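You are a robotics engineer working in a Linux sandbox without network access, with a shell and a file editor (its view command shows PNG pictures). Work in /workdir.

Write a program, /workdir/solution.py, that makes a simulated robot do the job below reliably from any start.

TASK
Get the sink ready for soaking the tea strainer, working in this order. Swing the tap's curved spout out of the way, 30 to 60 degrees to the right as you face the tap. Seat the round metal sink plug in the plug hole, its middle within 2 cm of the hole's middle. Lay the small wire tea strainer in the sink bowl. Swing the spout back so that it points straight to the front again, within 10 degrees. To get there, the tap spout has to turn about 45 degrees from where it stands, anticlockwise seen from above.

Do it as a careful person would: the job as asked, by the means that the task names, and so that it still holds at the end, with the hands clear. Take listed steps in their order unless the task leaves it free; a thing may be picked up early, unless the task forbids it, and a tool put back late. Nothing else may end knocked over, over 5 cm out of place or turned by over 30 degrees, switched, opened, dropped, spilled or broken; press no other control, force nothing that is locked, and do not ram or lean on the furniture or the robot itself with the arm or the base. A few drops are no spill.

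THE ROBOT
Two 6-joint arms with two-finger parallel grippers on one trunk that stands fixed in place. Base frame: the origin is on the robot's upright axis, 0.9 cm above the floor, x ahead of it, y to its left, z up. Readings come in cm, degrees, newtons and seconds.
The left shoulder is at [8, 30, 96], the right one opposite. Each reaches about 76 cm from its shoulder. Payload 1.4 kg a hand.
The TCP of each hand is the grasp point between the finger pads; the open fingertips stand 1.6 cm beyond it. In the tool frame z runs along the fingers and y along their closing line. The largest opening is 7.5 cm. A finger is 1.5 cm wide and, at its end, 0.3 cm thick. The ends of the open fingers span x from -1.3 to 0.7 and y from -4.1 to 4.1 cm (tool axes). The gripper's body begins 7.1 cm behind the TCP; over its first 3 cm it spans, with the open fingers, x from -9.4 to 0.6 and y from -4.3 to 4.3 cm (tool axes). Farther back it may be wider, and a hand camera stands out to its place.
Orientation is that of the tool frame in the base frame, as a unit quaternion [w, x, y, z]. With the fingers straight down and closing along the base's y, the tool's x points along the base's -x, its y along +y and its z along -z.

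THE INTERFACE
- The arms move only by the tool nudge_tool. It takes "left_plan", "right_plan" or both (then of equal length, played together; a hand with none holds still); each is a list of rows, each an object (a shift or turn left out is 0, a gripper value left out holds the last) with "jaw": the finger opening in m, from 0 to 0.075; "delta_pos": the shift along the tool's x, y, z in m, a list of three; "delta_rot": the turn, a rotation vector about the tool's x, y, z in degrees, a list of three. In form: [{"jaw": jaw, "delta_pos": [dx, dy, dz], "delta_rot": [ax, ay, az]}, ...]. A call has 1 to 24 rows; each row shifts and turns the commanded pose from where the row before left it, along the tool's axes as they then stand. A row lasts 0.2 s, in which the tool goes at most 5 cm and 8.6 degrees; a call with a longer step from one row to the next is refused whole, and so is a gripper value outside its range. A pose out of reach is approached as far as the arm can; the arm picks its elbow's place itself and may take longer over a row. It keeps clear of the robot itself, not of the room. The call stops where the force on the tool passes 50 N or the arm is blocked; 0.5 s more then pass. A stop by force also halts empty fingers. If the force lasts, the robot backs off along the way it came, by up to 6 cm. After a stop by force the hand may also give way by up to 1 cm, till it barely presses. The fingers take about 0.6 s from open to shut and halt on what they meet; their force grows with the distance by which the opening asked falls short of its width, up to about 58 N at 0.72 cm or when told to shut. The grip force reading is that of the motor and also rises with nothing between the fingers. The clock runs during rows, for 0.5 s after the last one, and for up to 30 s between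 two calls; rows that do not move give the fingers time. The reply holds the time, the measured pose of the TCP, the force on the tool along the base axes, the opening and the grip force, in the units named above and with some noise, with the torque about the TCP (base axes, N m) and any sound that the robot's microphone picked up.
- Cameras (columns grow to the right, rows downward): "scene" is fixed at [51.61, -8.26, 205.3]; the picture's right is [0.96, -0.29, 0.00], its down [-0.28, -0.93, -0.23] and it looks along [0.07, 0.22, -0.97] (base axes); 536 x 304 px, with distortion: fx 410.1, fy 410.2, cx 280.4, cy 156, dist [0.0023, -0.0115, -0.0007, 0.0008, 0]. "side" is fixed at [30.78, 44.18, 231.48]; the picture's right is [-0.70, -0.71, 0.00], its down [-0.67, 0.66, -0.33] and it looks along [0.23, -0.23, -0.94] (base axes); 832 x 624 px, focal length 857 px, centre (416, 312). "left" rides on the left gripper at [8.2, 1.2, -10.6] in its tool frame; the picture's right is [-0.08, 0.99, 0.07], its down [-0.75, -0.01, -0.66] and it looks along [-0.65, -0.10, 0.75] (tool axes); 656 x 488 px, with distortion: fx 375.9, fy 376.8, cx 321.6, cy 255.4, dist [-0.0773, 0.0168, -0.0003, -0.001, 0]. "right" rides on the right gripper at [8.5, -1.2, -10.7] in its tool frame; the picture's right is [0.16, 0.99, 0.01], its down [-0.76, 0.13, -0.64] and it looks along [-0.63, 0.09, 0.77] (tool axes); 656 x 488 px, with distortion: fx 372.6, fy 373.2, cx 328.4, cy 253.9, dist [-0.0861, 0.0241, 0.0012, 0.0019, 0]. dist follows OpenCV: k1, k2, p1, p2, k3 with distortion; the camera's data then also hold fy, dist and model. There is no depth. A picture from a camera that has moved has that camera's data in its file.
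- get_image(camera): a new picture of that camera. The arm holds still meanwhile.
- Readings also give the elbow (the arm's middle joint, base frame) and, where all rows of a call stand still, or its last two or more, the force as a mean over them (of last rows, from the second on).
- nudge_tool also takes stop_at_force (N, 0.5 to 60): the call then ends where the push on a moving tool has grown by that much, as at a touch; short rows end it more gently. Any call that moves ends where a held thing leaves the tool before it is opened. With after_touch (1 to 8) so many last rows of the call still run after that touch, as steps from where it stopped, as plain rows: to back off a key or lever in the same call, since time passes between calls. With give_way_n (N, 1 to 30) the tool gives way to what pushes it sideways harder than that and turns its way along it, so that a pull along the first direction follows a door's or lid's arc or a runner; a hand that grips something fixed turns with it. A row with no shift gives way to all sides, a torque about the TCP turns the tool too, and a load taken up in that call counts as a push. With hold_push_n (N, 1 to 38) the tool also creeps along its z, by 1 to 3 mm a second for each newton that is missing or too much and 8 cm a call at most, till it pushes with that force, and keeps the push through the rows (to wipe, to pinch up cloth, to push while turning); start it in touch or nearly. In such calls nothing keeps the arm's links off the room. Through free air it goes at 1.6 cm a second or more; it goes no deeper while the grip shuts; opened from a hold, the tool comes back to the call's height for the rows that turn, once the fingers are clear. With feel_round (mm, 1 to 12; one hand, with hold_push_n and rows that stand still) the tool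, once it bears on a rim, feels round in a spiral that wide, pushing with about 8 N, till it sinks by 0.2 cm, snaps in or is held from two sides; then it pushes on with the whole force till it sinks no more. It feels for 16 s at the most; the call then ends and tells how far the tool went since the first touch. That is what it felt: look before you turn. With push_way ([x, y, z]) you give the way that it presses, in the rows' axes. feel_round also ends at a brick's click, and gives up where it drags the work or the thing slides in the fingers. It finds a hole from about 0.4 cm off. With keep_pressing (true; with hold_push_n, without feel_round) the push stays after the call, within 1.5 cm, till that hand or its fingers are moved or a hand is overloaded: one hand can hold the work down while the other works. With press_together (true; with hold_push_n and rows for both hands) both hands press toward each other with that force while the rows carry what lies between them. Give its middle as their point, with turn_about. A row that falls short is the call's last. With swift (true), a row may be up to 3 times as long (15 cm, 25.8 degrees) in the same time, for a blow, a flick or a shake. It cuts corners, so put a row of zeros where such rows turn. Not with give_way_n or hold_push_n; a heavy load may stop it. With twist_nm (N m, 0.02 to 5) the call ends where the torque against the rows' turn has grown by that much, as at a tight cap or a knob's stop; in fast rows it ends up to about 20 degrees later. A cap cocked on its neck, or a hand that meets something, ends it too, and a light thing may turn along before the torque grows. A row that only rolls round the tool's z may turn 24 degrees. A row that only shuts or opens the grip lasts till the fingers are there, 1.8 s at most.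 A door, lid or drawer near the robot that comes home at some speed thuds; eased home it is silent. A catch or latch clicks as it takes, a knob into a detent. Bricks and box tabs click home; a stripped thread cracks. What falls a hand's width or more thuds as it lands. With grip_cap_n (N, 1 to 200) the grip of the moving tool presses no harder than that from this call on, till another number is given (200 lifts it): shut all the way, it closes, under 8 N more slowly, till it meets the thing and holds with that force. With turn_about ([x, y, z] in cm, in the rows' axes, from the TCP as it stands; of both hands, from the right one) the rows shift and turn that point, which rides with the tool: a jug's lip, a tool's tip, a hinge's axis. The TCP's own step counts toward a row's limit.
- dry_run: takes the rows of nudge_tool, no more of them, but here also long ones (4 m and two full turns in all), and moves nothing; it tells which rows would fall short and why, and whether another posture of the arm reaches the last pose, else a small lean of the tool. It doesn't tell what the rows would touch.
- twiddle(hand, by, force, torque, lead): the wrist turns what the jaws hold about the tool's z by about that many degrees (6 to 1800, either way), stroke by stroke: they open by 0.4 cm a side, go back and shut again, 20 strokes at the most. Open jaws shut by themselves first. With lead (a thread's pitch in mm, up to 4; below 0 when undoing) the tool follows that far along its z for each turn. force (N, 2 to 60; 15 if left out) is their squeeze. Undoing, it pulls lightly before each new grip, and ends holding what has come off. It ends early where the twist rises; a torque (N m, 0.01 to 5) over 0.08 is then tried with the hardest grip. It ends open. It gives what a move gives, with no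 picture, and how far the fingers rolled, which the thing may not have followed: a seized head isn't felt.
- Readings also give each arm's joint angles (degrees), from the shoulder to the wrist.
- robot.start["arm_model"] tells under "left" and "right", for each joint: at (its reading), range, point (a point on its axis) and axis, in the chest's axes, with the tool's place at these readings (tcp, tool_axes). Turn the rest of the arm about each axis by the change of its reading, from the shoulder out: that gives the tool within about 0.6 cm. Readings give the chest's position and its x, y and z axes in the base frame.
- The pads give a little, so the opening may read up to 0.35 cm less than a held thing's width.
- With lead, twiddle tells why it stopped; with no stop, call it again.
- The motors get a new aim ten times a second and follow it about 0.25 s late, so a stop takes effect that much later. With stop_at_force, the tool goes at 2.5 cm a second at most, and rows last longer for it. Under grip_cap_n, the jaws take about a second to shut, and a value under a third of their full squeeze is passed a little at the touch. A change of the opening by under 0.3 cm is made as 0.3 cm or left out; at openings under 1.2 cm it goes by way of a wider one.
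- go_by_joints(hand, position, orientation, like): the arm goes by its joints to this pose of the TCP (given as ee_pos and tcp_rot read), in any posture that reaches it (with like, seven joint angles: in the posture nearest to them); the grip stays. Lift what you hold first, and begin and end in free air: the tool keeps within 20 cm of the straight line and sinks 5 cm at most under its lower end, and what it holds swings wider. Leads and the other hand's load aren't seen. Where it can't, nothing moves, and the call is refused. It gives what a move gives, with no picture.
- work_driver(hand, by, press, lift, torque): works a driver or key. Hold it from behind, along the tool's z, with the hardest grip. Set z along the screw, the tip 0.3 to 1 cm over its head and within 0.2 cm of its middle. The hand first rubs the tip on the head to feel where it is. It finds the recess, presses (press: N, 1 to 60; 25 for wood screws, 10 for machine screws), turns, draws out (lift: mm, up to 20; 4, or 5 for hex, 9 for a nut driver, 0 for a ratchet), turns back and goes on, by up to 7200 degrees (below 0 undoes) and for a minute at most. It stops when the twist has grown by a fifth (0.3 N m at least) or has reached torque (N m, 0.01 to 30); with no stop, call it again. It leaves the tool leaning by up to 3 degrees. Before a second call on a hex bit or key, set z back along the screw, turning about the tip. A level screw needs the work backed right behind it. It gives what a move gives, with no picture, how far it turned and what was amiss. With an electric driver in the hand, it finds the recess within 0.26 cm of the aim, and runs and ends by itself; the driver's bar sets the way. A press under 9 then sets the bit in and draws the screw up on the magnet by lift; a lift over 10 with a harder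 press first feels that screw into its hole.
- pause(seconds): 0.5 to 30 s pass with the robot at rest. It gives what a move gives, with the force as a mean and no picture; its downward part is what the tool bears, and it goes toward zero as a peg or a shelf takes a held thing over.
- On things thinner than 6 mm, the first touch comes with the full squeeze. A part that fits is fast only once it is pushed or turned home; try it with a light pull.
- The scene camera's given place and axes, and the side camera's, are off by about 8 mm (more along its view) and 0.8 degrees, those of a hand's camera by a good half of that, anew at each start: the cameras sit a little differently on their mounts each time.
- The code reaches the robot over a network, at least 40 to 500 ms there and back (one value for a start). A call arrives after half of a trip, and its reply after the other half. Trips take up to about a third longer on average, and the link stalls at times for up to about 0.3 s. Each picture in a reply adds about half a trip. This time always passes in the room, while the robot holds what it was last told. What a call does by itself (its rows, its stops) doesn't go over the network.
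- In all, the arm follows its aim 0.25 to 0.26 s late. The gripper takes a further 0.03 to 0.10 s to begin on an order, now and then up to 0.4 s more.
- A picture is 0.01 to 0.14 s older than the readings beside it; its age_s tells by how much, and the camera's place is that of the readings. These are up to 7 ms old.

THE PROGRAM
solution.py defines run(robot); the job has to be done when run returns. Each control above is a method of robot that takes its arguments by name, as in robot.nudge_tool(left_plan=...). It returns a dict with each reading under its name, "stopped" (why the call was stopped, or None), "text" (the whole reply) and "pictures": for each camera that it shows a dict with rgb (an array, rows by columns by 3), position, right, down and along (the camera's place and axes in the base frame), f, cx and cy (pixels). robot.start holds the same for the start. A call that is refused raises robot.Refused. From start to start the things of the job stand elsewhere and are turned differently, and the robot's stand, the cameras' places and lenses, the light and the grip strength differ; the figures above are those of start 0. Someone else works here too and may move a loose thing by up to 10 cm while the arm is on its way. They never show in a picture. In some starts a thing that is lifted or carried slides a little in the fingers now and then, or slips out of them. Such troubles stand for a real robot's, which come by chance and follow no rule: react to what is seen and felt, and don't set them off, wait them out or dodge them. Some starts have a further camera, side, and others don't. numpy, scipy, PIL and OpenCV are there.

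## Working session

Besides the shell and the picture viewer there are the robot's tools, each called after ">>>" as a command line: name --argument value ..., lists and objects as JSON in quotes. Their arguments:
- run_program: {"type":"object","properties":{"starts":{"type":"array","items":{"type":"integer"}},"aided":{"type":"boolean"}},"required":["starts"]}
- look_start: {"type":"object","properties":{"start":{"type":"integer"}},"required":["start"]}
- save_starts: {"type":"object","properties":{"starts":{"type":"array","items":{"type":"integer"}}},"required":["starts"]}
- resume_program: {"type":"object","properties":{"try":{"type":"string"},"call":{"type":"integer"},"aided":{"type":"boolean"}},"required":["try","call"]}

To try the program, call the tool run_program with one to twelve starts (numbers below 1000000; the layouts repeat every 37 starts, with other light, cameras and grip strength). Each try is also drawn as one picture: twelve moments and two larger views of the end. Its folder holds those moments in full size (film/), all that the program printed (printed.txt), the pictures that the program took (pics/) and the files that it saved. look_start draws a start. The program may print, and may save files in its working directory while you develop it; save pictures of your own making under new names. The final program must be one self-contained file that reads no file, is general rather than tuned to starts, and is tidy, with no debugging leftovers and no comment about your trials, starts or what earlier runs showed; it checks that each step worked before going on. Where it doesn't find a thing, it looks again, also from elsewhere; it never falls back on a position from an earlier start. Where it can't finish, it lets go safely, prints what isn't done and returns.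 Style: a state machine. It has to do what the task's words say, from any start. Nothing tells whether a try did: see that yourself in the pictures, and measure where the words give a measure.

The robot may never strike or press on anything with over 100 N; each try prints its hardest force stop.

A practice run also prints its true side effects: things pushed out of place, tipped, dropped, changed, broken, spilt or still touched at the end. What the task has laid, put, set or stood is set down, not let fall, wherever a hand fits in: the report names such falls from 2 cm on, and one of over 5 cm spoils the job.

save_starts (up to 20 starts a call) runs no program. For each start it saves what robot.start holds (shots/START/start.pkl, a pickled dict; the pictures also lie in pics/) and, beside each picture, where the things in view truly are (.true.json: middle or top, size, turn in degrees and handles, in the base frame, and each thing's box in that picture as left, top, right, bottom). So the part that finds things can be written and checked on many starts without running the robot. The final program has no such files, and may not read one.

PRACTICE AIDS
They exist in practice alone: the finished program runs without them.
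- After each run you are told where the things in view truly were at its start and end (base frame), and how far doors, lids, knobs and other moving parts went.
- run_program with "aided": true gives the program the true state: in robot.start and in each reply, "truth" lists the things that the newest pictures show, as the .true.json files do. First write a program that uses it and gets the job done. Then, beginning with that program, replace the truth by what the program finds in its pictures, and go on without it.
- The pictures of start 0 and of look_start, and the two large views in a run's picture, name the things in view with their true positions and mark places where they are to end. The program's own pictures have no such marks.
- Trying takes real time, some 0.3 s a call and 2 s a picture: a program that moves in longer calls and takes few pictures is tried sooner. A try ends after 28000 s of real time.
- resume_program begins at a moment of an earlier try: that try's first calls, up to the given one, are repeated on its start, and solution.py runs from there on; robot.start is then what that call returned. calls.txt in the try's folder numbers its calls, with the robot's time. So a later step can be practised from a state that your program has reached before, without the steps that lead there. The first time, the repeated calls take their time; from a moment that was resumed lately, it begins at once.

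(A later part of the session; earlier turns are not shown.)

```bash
        fingers = np.r_[finger_spheres(self.jaw), self.load] if opening is None else finger_spheres(opening, tips=False)
        hand = placed_spheres(self.kin.tool, np.r_[camera_spheres(self.camera), fingers])
''','''ignore=(), tips=True):
        points, radii = self.spheres(joints, tips)''','''ignore=(), opening=None):
        points, radii = self.spheres(joints, opening)''','def strain(self, tools, ignore=()):','def strain(self, tools, ignore, opening=4.5):','ignore, tips=False)','ignore, opening)')
sub('x_dev.py','tips=False','opening=4.5','-4.5*X','-4.75*X','+.3*Z','+.4*Z',
"""_wrap(globals(),'plan_grip',lambda r,a,n,g,*x,**k:r and print('   plan',a.side,'%.1f'%r[0],_desc(g.tools[r[1]]) if r[1] is not None else ''))""",
"""_wrap(Thing,'plan_grip',lambda r,t,a,*x,**k:r and print('   plan',a.side,'%.1f'%r[0],*((_desc(t.grips().tools[r[1]]),t.grips().widths[r[1]]) if r[1] is not None else '')))
_wrap(Thing,'plan_drag',lambda r,t,a:r and print('   drag',a.side,'%.1f'%r[0],_desc(r[1])))
_wrap(Job,'scan_for_strainer',_found('str'))""",",('str','find_strainer')","","    setattr(Job,n,g)","    g.__name__=n; setattr(Job,n,g)","('travel','settle','glide','set_jaw')","('travel','settle','glide','set_jaw','release')",
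"np.degrees(bearing(v[:3,0])).round()","round(np.degrees(bearing(v[:3,0]))),round(v[2,2])")
E
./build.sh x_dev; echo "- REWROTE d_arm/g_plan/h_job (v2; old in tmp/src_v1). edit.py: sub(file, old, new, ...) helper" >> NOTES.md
cat > t12.py <<'E'
from dev import *
from multiprocessing import Pool
import dev; dev.fit_camera=lambda p,c,o:c
class F: pass
def desc(t):
    R=t[:3,:3]; return 'p%.0f l%.0f'%(np.degrees(np.arccos(-R[2,2])),np.degrees(np.arcsin(R[2,1])))
def plan(th,A):
    txt=''; cs=[]
    for a,o in (A,A[::-1]):
        pl=th.places(o); c,k=th.plan_grip(a,pl); g=th.grips(); cs.append(c)
        if k is not None:
            P=th.plan_place(a,g.held[k],pl)[1]@g.held[k]
            txt+=' %s%.1f %s w%.1f'%(a.side[0].upper(),c,desc(g.tools[k]),g.widths[k])+(' RELAY' if (P[2,3]>10 or th.name=='plug' and np.linalg.norm(P[:2,3]-HOLE[:2])>.1) else '')
    if min(cs)>12:
        for a in A: c,t=th.plan_drag(a); txt+=' drag %.1f %s'%(c,desc(t)) if c<np.inf else ''
    return txt
def one(i):
    s,T=load(i); w=World(); w.sink=S=sinkframe(T); f=F(); f.start=s; txt='%2d'%i; t0=time.time()
    A=[Arm(f,h,w) for h in('left','right')]
    txt+=' sw %.1f'%min(plan_swing(a,0,np.radians(45))[0] for a in A); w.spout=np.radians(45)
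    p=Plug(w); p.put(pose(pos=carry(inverse(S),T['plug']['centre'])*[1,1,0])); txt+=' |'+plan(p,A); p.put(pose(pos=HOLE))
    t=T['tea strainer']; G=inverse(S)@pose(turn(Z,np.radians(t['yaw'])),t['centre']); G[2,3]=17
    st=Strainer(w); st.put(G@pose(pos=(4.6,0,0))@UPRIGHT); txt+=' |'+plan(st,A)
    return txt+' %.0fs'%(time.time()-t0)
if __name__=='__main__': print('\n'.join(Pool(2).map(one,[int(a) for a in sys.argv[1:]] or range(37),1)))
E
export OMP_NUM_THREADS=1 OPENBLAS_NUM_THREADS=1; python t12.py
```

```text
 0 sw 0.5 | L2.2 p48 l0 w2.0 | R9.6 p40 l0 w1.8 RELAY 0s
 1 sw 0.9 | L3.8 p33 l8 w2.0 | R3.8 p45 l0 w1.8 1s
 2 sw 1.0 | L4.5 p49 l7 w2.0 | R11.9 p45 l0 w1.8 RELAY 0s
 3 sw 0.0 | drag 6.3 p54 l-31 | R0.7 p25 l0 w1.8 0s
 4 sw 0.9 | L2.2 p48 l0 w2.0 | L5.8 p55 l0 w0.5 R15.5 p55 l0 w0.5 RELAY 0s
 5 sw 0.0 | L0.0 p20 l0 w2.0 | L1.0 p25 l0 w1.8 1s
 6 sw 1.6 | L0.6 p44 l0 w2.0 | R6.5 p50 l0 w0.5 1s
 7 sw 0.2 | L0.2 p28 l0 w2.0 | L3.5 p45 l0 w0.5 0s
 8 sw 1.4 | L0.4 p36 l0 w2.0 | L6.7 p45 l0 w1.8 R5.2 p45 l0 w0.5 1s
 9 sw 0.5 | L8.9 p53 l6 w2.0 | R10.8 p45 l0 w1.8 RELAY 1s
10 sw 0.7 | L1.8 p48 l0 w2.0 | R2.6 p40 l0 w1.8 0s
11 sw 0.8 | L0.2 p28 l0 w2.0 | R3.7 p45 l0 w1.8 0s
12 sw 0.4 | L0.4 p36 l0 w2.0 | L4.4 p50 l0 w0.5 R13.3 p50 l0 w0.5 RELAY 1s
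13 sw 1.1 | L0.3 p32 l0 w2.0 | R6.3 p50 l0 w0.5 0s
14 sw 2.3 | L0.6 p40 l0 w2.0 | L3.3 p45 l0 w0.5 R5.1 p45 l0 w1.8 1s
15 sw 1.2 | L2.1 p41 l8 w2.0 | R9.6 p35 l0 w1.8 RELAY 1s
16 sw 0.8 | L0.4 p36 l0 w2.0 | R9.9 p40 l0 w1.8 RELAY 1s
17 sw 0.5 | L3.2 p48 l0 w2.0 | R3.6 p45 l0 w1.8 0s
18 sw 1.4 | L0.6 p44 l0 w2.0 | R6.9 p50 l0 w0.5 1s
19 sw 0.0 | L0.1 p24 l0 w2.0 | drag 3.9 p54 l24 0s
20 sw 0.0 | L0.3 p32 l0 w2.0 | L1.8 p45 l0 w1.8 0s
21 sw 1.1 | L0.5 p40 l0 w2.0 | L10.7 p55 l0 w0.5 R1.5 p40 l0 w1.8 1s
22 sw 0.5 | L0.4 p36 l0 w2.0 | L10.3 p55 l0 w0.5 R8.1 p45 l0 w1.8 2s
23 sw 0.0 | L0.2 p28 l0 w2.0 | L7.7 p50 l0 w1.8 0s
24 sw 0.0 | R1.9 p45 l7 w2.0 | R1.3 p35 l0 w1.8 0s
25 sw 0.3 | L0.2 p28 l0 w2.0 | R13.9 p50 l0 w0.5 RELAY drag 3.0 p48 l-15 0s
26 sw 0.7 | L1.5 p44 l0 w2.0 | L4.0 p55 l0 w1.8 R2.8 p40 l0 w1.8 1s
27 sw 0.7 | L0.7 p44 l0 w2.0 | L4.6 p45 l0 w0.5 R13.2 p50 l0 w0.5 RELAY 1s
28 sw 1.2 | L7.5 p53 l6 w2.0 | R6.4 p45 l0 w1.8 1s
29 sw 1.1 | L0.3 p32 l0 w2.0 | R2.8 p45 l0 w1.8 0s
30 sw 1.7 | L0.5 p40 l0 w2.0 | R11.4 p55 l0 w0.5 1s
31 sw 1.4 | L0.4 p36 l0 w2.0 | R2.3 p45 l0 w1.8 0s
32 sw 1.0 | L0.4 p36 l0 w2.0 | R3.6 p40 l0 w1.8 0s
33 sw 0.4 | L0.3 p28 l0 w2.0 | L8.0 p50 l0 w1.8 R9.9 p45 l0 w1.8 RELAY 1s
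34 sw 1.0 | L3.2 p45 l-7 w2.0 | L10.4 p55 l0 w0.5 R1.7 p35 l0 w1.8 1s
35 sw 0.0 | L5.3 p37 l8 w2.0 | L3.4 p45 l0 w0.5 R14.5 p50 l0 w0.5 RELAY 1s
36 sw 0.7 | L0.5 p40 l0 w2.0 | R9.7 p55 l0 w0.5 1s
```

>>> run_program --starts '[3,19,4,0,25,9]' --aided true

```text
start 3: the program ran to its end; ended at 336 s after 151 calls; force stops 0; side effects: none; picture: runs/015_start3/film.png
truly, at the start (base frame, cm): tap spout middle [75.1, -56.3, 117.6], turned to 0.0 degrees (shut 0.0, open 60.0); plug middle [79.6, -33.9, 74.7], turned 170.0 degrees; kitchen sink plug hole top [66.7, -46.6, 73.4], turned -139.0 degrees; tea strainer middle [32.2, -72.9, 92.7], turned -98.0 degrees; sink bowl inside top [64.8, -44.4, 73.4], turned -139.0 degrees
truly, at the end (base frame, cm): tap spout middle [72.4, -61.6, 117.6], turned to 45.2 degrees (shut 0.0, open 60.0); plug middle [79.1, -33.9, 74.7], turned 170.0 degrees; kitchen sink plug hole top [66.7, -46.6, 73.4], turned -139.0 degrees; tea strainer middle [32.2, -72.9, 92.7], turned -98.0 degrees; sink bowl inside top [64.8, -44.4, 73.4], turned -139.0 degrees
truly, parts that move: tap spout turns from 0 (shut) to 60 (open) degrees: 0 at the start, -1.9 to 45.2 on the way, 45.2 at the end; tap lever turns from 0 (shut) to 40 (open) degrees: 0 at the start, 0 to 0 on the way, 0 at the end; left sink unit sink cupboard door turns from 0 (shut) to 94 (open) degrees: 0 at the start, 0 to 0 on the way, 0 at the end
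Not done: seating the plug; laying the strainer in the bowl; swinging the spout back.

start 19: the program ran to its end; ended at 243 s after 96 calls; force stops 0; side effects: none; picture: runs/015_start19/film.png
truly, at the start (base frame, cm): tap spout middle [58.4, 72.8, 118.8], turned to 0.0 degrees (shut 0.0, open 60.0); plug middle [40.7, 63.3, 75.9], turned -155.0 degrees; kitchen sink plug hole top [48.5, 64.8, 74.6], turned -51.0 degrees; tea strainer middle [72.0, 31.8, 93.9], turned -53.0 degrees; sink bowl inside top [46.2, 62.9, 74.6], turned -51.0 degrees
truly, at the end (base frame, cm): tap spout middle [58.4, 72.8, 118.8], turned to 0.3 degrees (shut 0.0, open 60.0); plug middle [48.6, 64.7, 76.1], turned 88.0 degrees; kitchen sink plug hole top [48.5, 64.8, 74.6], turned -51.0 degrees; tea strainer middle [42.8, 53.6, 76.9], turned -50.0 degrees; sink bowl inside top [46.2, 62.9, 74.6], turned -51.0 degrees; sponge middle [62.5, 20.3, 93.2]
truly, parts that move: tap spout turns from 0 (shut) to 60 (open) degrees: 0 at the start, 0 to 46.8 on the way, 0.3 at the end; tap lever turns from 0 (shut) to 40 (open) degrees: 0 at the start, 0 to 0 on the way, 0 at the end; left sink unit sink cupboard door turns from 0 (shut) to 94 (open) degrees: 0 at the start, 0 to 0 on the way, 0 at the end; top sink unit drawer slides from 0 (shut) to 475 (open) mm: 0 at the start, 0 to 0 on the way, 0 at the end; right sink unit sink cupboard door turns from 0 (shut) to 94 (open) degrees: 0 at the start, 0 to 0 on the way, 0 at the end
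Done.

start 4: the program ran to its end; ended at 272 s after 116 calls; force stops 0; side effects: none; picture: runs/015_start4/film.png
truly, at the start (base frame, cm): tap spout middle [81.1, 29.2, 118.2], turned to 0.0 degrees (shut 0.0, open 60.0); plug middle [73.5, 35.3, 75.3], turned -30.0 degrees; kitchen sink plug hole top [68.4, 28.2, 74.0], turned -85.0 degrees; tea strainer middle [68.1, -5.4, 93.3], turned 107.0 degrees; sink bowl inside top [65.5, 27.9, 74.0], turned -85.0 degrees; sponge middle [45.9, -19.7, 92.6]; dish brush middle [67.2, -34.1, 92.9], turned -3.0 degrees; top sink unit drawer middle [65.2, -50.4, 78.6], slid to 0.0 (shut 0.0, open 47.5); tap lever middle [89.4, 24.0, 98.2], turned to 0.0 degrees (shut 0.0, open 40.0); dish cloth middle [62.6, -60.7, 91.0], its own corners [[44.8, -47.4, 91.1], [49.2, -77.3, 91.1], [79.4, -73.4, 91.1], [74.9, -43.5, 91.1]], 100% lying open
truly, at the end (base frame, cm): tap spout middle [81.1, 29.3, 118.2], turned to -0.7 degrees (shut 0.0, open 60.0); plug middle [69.3, 28.7, 75.3], turned -18.0 degrees; kitchen sink plug hole top [68.4, 28.2, 74.0], turned -85.0 degrees; tea strainer middle [61.8, 36.3, 76.3], turned -141.0 degrees; sink bowl inside top [65.5, 27.9, 74.0], turned -85.0 degrees; sponge middle [45.9, -19.7, 92.6]
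truly, parts that move: tap spout turns from 0 (shut) to 60 (open) degrees: 0 at the start, -2.2 to 44.2 on the way, -0.7 at the end; top sink unit drawer slides from 0 (shut) to 475 (open) mm: 0 at the start, 0 to 0 on the way, 0 at the end; tap lever turns from 0 (shut) to 40 (open) degrees: 0 at the start, 0 to 0 on the way, 0 at the end
Done.

start 0: the program ran to its end; ended at 290 s after 106 calls; force stops 0; side effects: none; picture: runs/015_start0/film.png
truly, at the start (base frame, cm): tap spout middle [77.9, 24.0, 117.3], turned to 0.0 degrees (shut 0.0, open 60.0); plug middle [70.9, 13.2, 74.5], turned -78.0 degrees; kitchen sink plug hole top [65.2, 23.5, 73.1], turned -88.0 degrees; tea strainer middle [64.6, -8.2, 92.5], turned 19.0 degrees; sink bowl inside top [62.2, 23.3, 73.1], turned -88.0 degrees; sponge middle [44.1, -25.6, 91.7]; dish cloth middle [55.4, -65.0, 90.2], its own corners [[38.2, -50.9, 90.2], [41.3, -81.1, 90.2], [71.6, -78.5, 90.2], [68.5, -48.4, 90.2]], 100% lying open; dish brush middle [62.7, -38.2, 92.1], turned 24.0 degrees; top sink unit drawer middle [58.5, -54.9, 77.8], slid to 0.0 (shut 0.0, open 47.5)
truly, at the end (base frame, cm): tap spout middle [77.9, 23.8, 117.3], turned to 1.2 degrees (shut 0.0, open 60.0); plug middle [65.8, 23.2, 74.5], turned -100.0 degrees; kitchen sink plug hole top [65.2, 23.5, 73.1], turned -88.0 degrees; tea strainer middle [58.0, 17.0, 75.5], turned -56.0 degrees; sink bowl inside top [62.2, 23.3, 73.1], turned -88.0 degrees; sponge middle [44.1, -25.6, 91.7]
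truly, parts that move: tap spout turns from 0 (shut) to 60 (open) degrees: 0 at the start, -1.1 to 45.6 on the way, 1.2 at the end; top sink unit drawer slides from 0 (shut) to 475 (open) mm: 0 at the start, 0 to 0 on the way, 0 at the end; tap lever turns from 0 (shut) to 40 (open) degrees: 0 at the start, 0 to 0 on the way, 0 at the end
Setback in take_plug: the fingers missed the plug
Done.

start 25: the program ran to its end; ended at 307 s after 111 calls; force stops 0; side effects: none; picture: runs/015_start25/film.png
truly, at the start (base frame, cm): tap spout middle [77.0, 28.7, 119.2], turned to 0.0 degrees (shut 0.0, open 60.0); plug middle [62.5, 42.9, 76.3], turned 31.0 degrees; kitchen sink plug hole top [64.3, 28.1, 75.0], turned -87.0 degrees; tea strainer middle [67.3, -15.3, 94.3], turned -45.0 degrees; sink bowl inside top [61.3, 28.0, 75.0], turned -87.0 degrees; dish cloth middle [55.1, -60.4, 92.0], its own corners [[37.8, -46.5, 92.0], [41.1, -76.6, 92.1], [71.4, -73.8, 92.0], [68.1, -43.8, 92.0]], 100% lying open; sponge middle [50.1, -18.7, 93.6]; top sink unit drawer middle [58.1, -50.3, 79.6], slid to 0.0 (shut 0.0, open 47.5); dish brush middle [62.4, -33.6, 93.9], turned 19.0 degrees
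truly, at the end (base frame, cm): tap spout middle [77.0, 28.2, 119.2], turned to 3.7 degrees (shut 0.0, open 60.0); plug middle [64.5, 28.2, 76.3], turned -64.0 degrees; kitchen sink plug hole top [64.3, 28.1, 75.0], turned -87.0 degrees; tea strainer middle [53.6, 31.5, 77.3], turned 103.0 degrees; sink bowl inside top [61.3, 28.0, 75.0], turned -87.0 degrees; sponge middle [50.1, -18.7, 93.6]
truly, parts that move: tap spout turns from 0 (shut) to 60 (open) degrees: 0 at the start, -0.6 to 45.4 on the way, 3.7 at the end; top sink unit drawer slides from 0 (shut) to 475 (open) mm: 0 at the start, 0 to 0 on the way, 0 at the end; tap lever turns from 0 (shut) to 40 (open) degrees: 0 at the start, 0 to 0 on the way, 0 at the end; left sink unit sink cupboard door turns from 0 (shut) to 94 (open) degrees: 0 at the start, 0 to 0 on the way, 0 at the end
Done.

start 9: the program ran to its end; ended at 205 s after 89 calls; force stops 0; side effects: none; picture: runs/015_start9/film.png
truly, at the start (base frame, cm): tap spout middle [79.8, 24.1, 118.7], turned to 0.0 degrees (shut 0.0, open 60.0); plug middle [75.7, 32.0, 75.8], turned -153.0 degrees; kitchen sink plug hole top [67.1, 24.7, 74.5], turned -93.0 degrees; tea strainer middle [60.2, -13.9, 93.8], turned -52.0 degrees; sink bowl inside top [64.1, 24.9, 74.5], turned -93.0 degrees; sponge middle [39.7, -23.4, 93.1]; dish cloth middle [49.3, -62.5, 91.5], its own corners [[33.4, -46.9, 91.5], [33.8, -77.2, 91.6], [64.2, -77.4, 91.5], [63.8, -47.2, 91.5]], 100% lying open; dish brush middle [56.6, -34.8, 93.4], turned -2.0 degrees; top sink unit drawer middle [53.3, -52.7, 79.1], slid to 0.0 (shut 0.0, open 47.5)
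truly, at the end (base frame, cm): tap spout middle [79.8, 23.9, 118.7], turned to 1.3 degrees (shut 0.0, open 60.0); plug middle [67.3, 24.7, 75.9], turned 155.0 degrees; kitchen sink plug hole top [67.1, 24.7, 74.5], turned -93.0 degrees; tea strainer middle [58.2, 19.8, 76.8], turned -73.0 degrees; sink bowl inside top [64.1, 24.9, 74.5], turned -93.0 degrees; sponge middle [39.7, -23.4, 93.1]; dish brush middle [56.6, -34.8, 93.4], turned -2.0 degrees
truly, parts that move: tap spout turns from 0 (shut) to 60 (open) degrees: 0 at the start, -0.2 to 44.3 on the way, 1.3 at the end; top sink unit drawer slides from 0 (shut) to 475 (open) mm: 0 at the start, 0 to 0 on the way, 0 at the end; tap lever turns from 0 (shut) to 40 (open) degrees: 0 at the start, 0 to 0 on the way, 0 at the end
Done.
```

```bash
cd /workdir; sed -n '/STATE take_plug/,$p' runs/015_start3/trace.txt | cut -c1-150 | head -40; echo ======; sed -n '/STATE take_plug/,/STATE find_strainer/p' runs/015_start4/trace.txt | grep -v settle | cut -c1-150 | head -50
```

```text
STATE take_plug
   plan left inf
   plan right inf
   drag left inf [-1.1 18.2  2.1] y68 p6 l-29
   drag right 9.5 [-0.4 15.5  1.7] y19 p46 l41
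   drag right 9.5 [-0.4 15.5  1.7] y19 p46 l41
     travel r t54 [-1.6 13.6  7.9] y18 p45 l40 lag [ 0.1  0.3 -0.4] F [-7.  1.  2.] w 0.0 0.0 cl-0.2 
   look 5 0.76 [-1.8 13.5  7.5] y18 p45 l40
   FOUND plug 0.66 [ 1.4 17.7 -0. ] truth (array([ 1.8, 18.1, -0.1]), 0)
     settle r t56 [-1.3 14.4  4.7] y19 p46 l40 lag [ 0.1  0.2 -0.5] F [-9.  2.  2.] w 0.0 0.0 cl0.5 
     settle r t58 [-0.3 15.2  2.1] y19 p46 l40 lag [-0.2  0.3 -0.8] F [-7.  0.  2.] w 0.0 0.1 cl1.3 
     settle r t59 [-0.4 15.2  2.1] y19 p46 l40 lag [-0.3  0.4 -0.3] F [ 2. -0.  0.] w 0.0 0.2 cl1.3 
     settle r t60 [-0.4 15.2  2.1] y20 p47 l41 lag [-0.4  0.4 -0.5] F [ 4. -1. -2.] w 0.0 0.0 cl1.2 
     settle r t61 [-0.4 15.2  2.1] y19 p47 l41 lag [-0.5  0.4 -0.6] F [ 0. -0.  0.] w 0.0 0.0 cl1.1 
     set_jaw r t63 [-0.4 15.2  2.1] y19 p47 l41 lag [-0.5  0.4 -0.6] F [ 0. -1.  0.] w 0.0 0.1 cl1.1 
     glide r t67 [-2.6  8.5  2.5] y18 p49 l40 lag [-0.6  3.2 -0.2] F [13. -7. -4.] w 0.0 0.1 cl-1.3  the right forearm leant on something, up to 26 N
     release r t69 [-2.6  8.5  2.5] y18 p49 l40 lag [-0.6  3.2 -0.1] F [13. -7. -4.] w 0.0 0.1 cl-1.3  the right forearm leant on something, up to 9 N
     release r t70 [-2.8  7.2  8.1] y20 p54 l38 lag [-1.3  2.9 -0.5] F [10. -5. -5.] w 0.0 0.1 cl-1.6  the right forearm leant on something, up to 11 
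STATE find_plug
     travel r t75 [-3.1  7.8 14.6] y-41 p-2 l47 lag [ 0.3 -0.2  1.4] F [ 2.  0. -2.] w 7.5 0.1 cl4.3 
   look 6 0.73 [-3.   8.  14.6] y-41 p-2 l47
   FOUND plug 0.68 [ 1.7 17.8  0.3] truth (array([ 1.8, 18.1, -0.1]), 0)
STATE take_plug
   plan left inf
   plan right inf
   drag left inf [-1.  17.9  2.5] y68 p6 l-29
   drag right 7.5 [-0.4 15.4  2.2] y91 p49 l-32
   drag right 7.5 [-0.4 15.4  2.2] y91 p49 l-32
     travel r t84 [-1.  13.3  8.9] y90 p49 l-33 lag [-0.   0.4 -0.8] F [-2. -1.  1.] w 0.0 0.1 cl5.3 
   look 7 0.68 [-1.1 12.9  8.8] y90 p49 l-32
   FOUND plug 0.60 [ 1.9 17.5 -0.1] truth (array([ 1.8, 18.1, -0.1]), 0)
     settle r t87 [-0.7 14.2  4.4] y91 p48 l-32 lag [-0.   0.4 -0.5] F [-8.  0.  1.] w 0.0 0.0 cl3.2 
     settle r t89 [-0.2 15.1  2.3] y91 p49 l-32 lag [-0.2  0.3 -1. ] F [-9.  0.  3.] w 0.0 0.0 cl1.1 
     settle r t90 [-0.2 15.2  2.2] y91 p49 l-33 lag [-0.4  0.3 -1.3] F [-7. -1.  3.] w 0.0 0.1 cl0.9 
     settle r t91 [-0.1 15.2  2.2] y91 p49 l-33 lag [-0.6  0.3 -1.7] F [-5.  0.  2.] w 0.0 0.0 cl0.9 
     settle r t92 [-0.  15.2  2.3] y91 p49 l-33 lag [-1.   0.3 -2.2] F [-6.  0.  3.] w 0.0 0.1 cl0.9 
     set_jaw r t94 [-0.  15.2  2.3] y91 p49 l-33 lag [-1.   0.3 -2.2] F [-6. -0.  4.] w 0.0 0.0 cl0.9 
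     glide r t98 [-1.9  8.1  3.5] y87 p50 l-34 lag [-0.7  3.8 -1.1] F [14. -9. -1.] w 0.0 0.1 cl0.1  the right forearm leant on something, up to 35 N
     release r t100 [-1.9  8.1  3.5] y87 p50 l-34 lag [-0.7  3.8 -1.1] F [15. -8. -2.] w 0.0 0.0 cl0.1  the right forearm leant on something, up to 16
     release r t101 [-4.   6.9  7.6] y88 p49 l-32 lag [-0.1 -0.2  0.6] F [ 8. -0. -4.] w 0.0 0.1 cl2.1  the right forearm leant on something, up to 16
======
STATE take_plug
   plan left 3.8 [8.7 6.3 2.6] y4 p48 l0 2.0
   plan right inf
     travel l t53 [6.9 6.3 9.5] y4 p48 l-1 lag [-0.  -0.1 -0.8] F [-10.  -0.   1.] w 4.48 0.1 cl7.8 
   look 5 0.84 [7.  6.6 9.6] y4 p49 l-1
   FOUND plug 0.64 [7.3 6.7 0.6] truth (array([ 8.6,  6.7, -0.1]), 0)
     set_jaw l t61 [7.6 6.7 3.3] y4 p49 l0 lag [-0.2  0.  -0.7] F [-0.  0.  0.] w 1.94 28.1 cl2.1 
STATE seat_plug
     glide l t63 [7.3 6.7 5. ] y4 p48 l0 lag [0.6 0.1 1.8] F [ 3. -0. -3.] w 1.94 27.4 cl4.0 
     travel l t66 [2.7 0.1 4.2] y36 p47 l0 lag [ 0.3 -0.   0.9] F [-2.  1. -1.] w 1.94 27.9 cl3.4 
   look 6 0.65 [2.9 0.2 4.3] y36 p47 l1
     glide l t77 [3.3 0.1 3.1] y36 p49 l-0 lag [-1.3 -0.2 -2.9] F [-8.  2.  5.] w 1.92 27.6 cl1.6 
     release l t78 [ 3.  -0.2  2.3] y36 p48 l-0 lag [-1.   0.  -2.1] F [-2.  1.  2.] w 4.52 0.1 cl1.2 
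     release l t80 [ 1.7 -1.1  7.6] y36 p47 l-1 lag [-0.  -0.   0.6] F [ 8. -1. -1.] w 4.52 0.1 cl4.5 
STATE find_plug
     travel l t88 [-1.5 -3.1 11.9] y-104 p-8 l19 lag [-0.2 -0.3 -0.7] F [-1.  1.  1.] w 7.5 0.0 cl7.2 
   look 7 0.54 [-1.4 -2.8 12.1] y-104 p-9 l19
   FOUND plug 0.63 [ 4.3  0.5 -0.1] truth (array([ 4.1,  0.6, -0.1]), 0)
STATE take_plug
   plan left 0.5 [4.3 0.5 2.5] y-4 p40 l0 2.0
   plan right inf
     travel l t95 [2.6 0.4 8.7] y-4 p39 l0 lag [0.1 0.3 0.3] F [ 1.  0. -0.] w 4.5 0.1 cl3.9 
   look 8 0.64 [2.6 0.  8.7] y-4 p39 l0
   FOUND plug 0.53 [ 4.7  0.5 -0.6] truth (array([ 4.1,  0.6, -0.1]), 0)
     set_jaw l t104 [5.3 0.4 2.3] y-4 p41 l-0 lag [-0.6  0.2 -1.1] F [-8.  1.  1.] w 1.84 27.8 cl2.9 
STATE seat_plug
     glide l t105 [4.9 0.5 4.1] y-4 p40 l-0 lag [0.4 0.2 1.5] F [ 5.  1. -2.] w 1.84 27.0 cl4.9 
     travel l t108 [ 2.5 -0.2  3.8] y-18 p38 l-0 lag [0.4 0.2 1.3] F [ 9.  1. -2.] w 1.84 27.7 cl4.9 
   look 9 0.53 [ 2.6 -0.3  3.7] y-18 p38 l-0
     glide l t114 [ 3.  -0.1  2.3] y-18 p40 l-0 lag [-0.   0.4 -0.3] F [ 7. -0. -1.] w 1.84 27.9 cl3.4 
     release l t115 [ 2.9 -0.   2.3] y-18 p40 l-0 lag [-0.   0.4 -0.2] F [-7.  1.  0.] w 4.54 0.1 cl3.4 
     release l t117 [1.8 0.3 7.8] y-18 p40 l-0 lag [-0.1  0.4  0.7] F [ 5.  0. -1.] w 4.54 0.0 cl4.0 
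STATE find_plug
     travel l t122 [ 2.9  0.9 17.6] y48 p9 l-41 lag [0.  0.3 0.3] F [-5. -3.  0.] w 7.5 0.1 cl8.4 
   look 10 0.59 [ 2.8  0.9 17.5] y48 p9 l-41
   FOUND plug 0.57 [ 1.8  0.5 -0.2] truth (array([ 2. ,  0.3, -0.1]), 0)
STATE take_plug
   plan left 0.8 [1.8 0.5 2.4] y36 p44 l0 2.0
   plan right inf
     travel l t127 [ 0.6 -0.6  9.2] y36 p44 l-1 lag [-0.2  0.1 -0.5] F [ 5. -0.  2.] w 4.6 0.1 cl3.6 
   look 11 0.64 [ 0.7 -0.5  9.1] y36 p44 l-1
   FOUND plug 0.55 [ 1.4 -0.1  0.2] truth (array([ 2. ,  0.3, -0.1]), 0)
     set_jaw l t134 [ 1.7 -0.4  2.9] y36 p44 l0 lag [-0.1  0.3 -0.5] F [-6. -0.  2.] w 1.99 28.2 cl2.8 
STATE seat_plug
     glide l t135 [ 1.4 -0.4  4.3] y36 p44 l1 lag [0.6 0.3 1.9] F [ 1.  0. -3.] w 1.99 28.2 cl4.3 
     travel l t137 [ 2.8 -0.5  5.1] y30 p44 l0 lag [0.2 0.5 0. ] F [-9.  1.  1.] w 1.99 27.8 cl4.9 
   look 12 0.76 [ 2.7 -0.8  5.1] y30 p44 l0
     glide l t143 [3.1 0.1 2.8] y30 p45 l0 lag [-0.3  0.5 -1.1] F [-9.  1.  1.] w 1.99 27.8 cl2.7 
     release l t144 [3.1 0.1 2.8] y30 p44 l0 lag [-0.3  0.4 -1. ] F [-6.  0.  2.] w 4.5 0.0 cl2.7 
     release l t146 [ 1.8 -0.6  7.8] y30 p44 l0 lag [0.  0.  1.2] F [ 3. -1. -1.] w 4.5 0.0 cl4.0 
```

```bash
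cd /workdir && ls && cat build.sh && wc -l src/*.py && ls -d runs/* tries/* 2>/dev/null | tail -20
```

```text
build.sh
bundle.py
data.py
dev.py
edit.py
mont.py
pics
prep.py
runs
shots
showlog.py
solution.py
src
start0
t1.py
t10.py
t11.py
t12.py
t13.py
t14.py
t15.py
t16.py
t17.py
t18.py
t2.py
t3.py
t4.py
t5.py
t6.py
t7.py
t8.py
t9.py
tmp
trace.txt
tune.py
#!/bin/sh
# build.sh [extra dev files]: no argument = the clean program
cd /workdir; cat src/[a-w]_*.py > solution.py
for f in "$@"; do cat src/$f.py >> solution.py; done
python -c "import solution"
  162 src/a_geom.py
  189 src/b_view.py
   99 src/c_room.py
  331 src/d_arm.py
  116 src/e_find.py
  123 src/f_things.py
  181 src/g_plan.py
  325 src/h_job.py
   23 src/x1.py
   32 src/x2.py
   23 src/x3.py
   13 src/x4.py
   30 src/x_common.py
   73 src/x_dev.py
 1720 total
runs/008_start21
runs/008_start24
runs/008_start5
runs/009_start21
runs/010_start21
runs/011_start21
runs/012_start5
runs/013_start14
runs/014_start24
runs/014_start42
runs/014_start5
runs/014_start61
runs/014_start79
runs/014_start98
runs/015_start0
runs/015_start19
runs/015_start25
runs/015_start3
runs/015_start4
runs/015_start9
```

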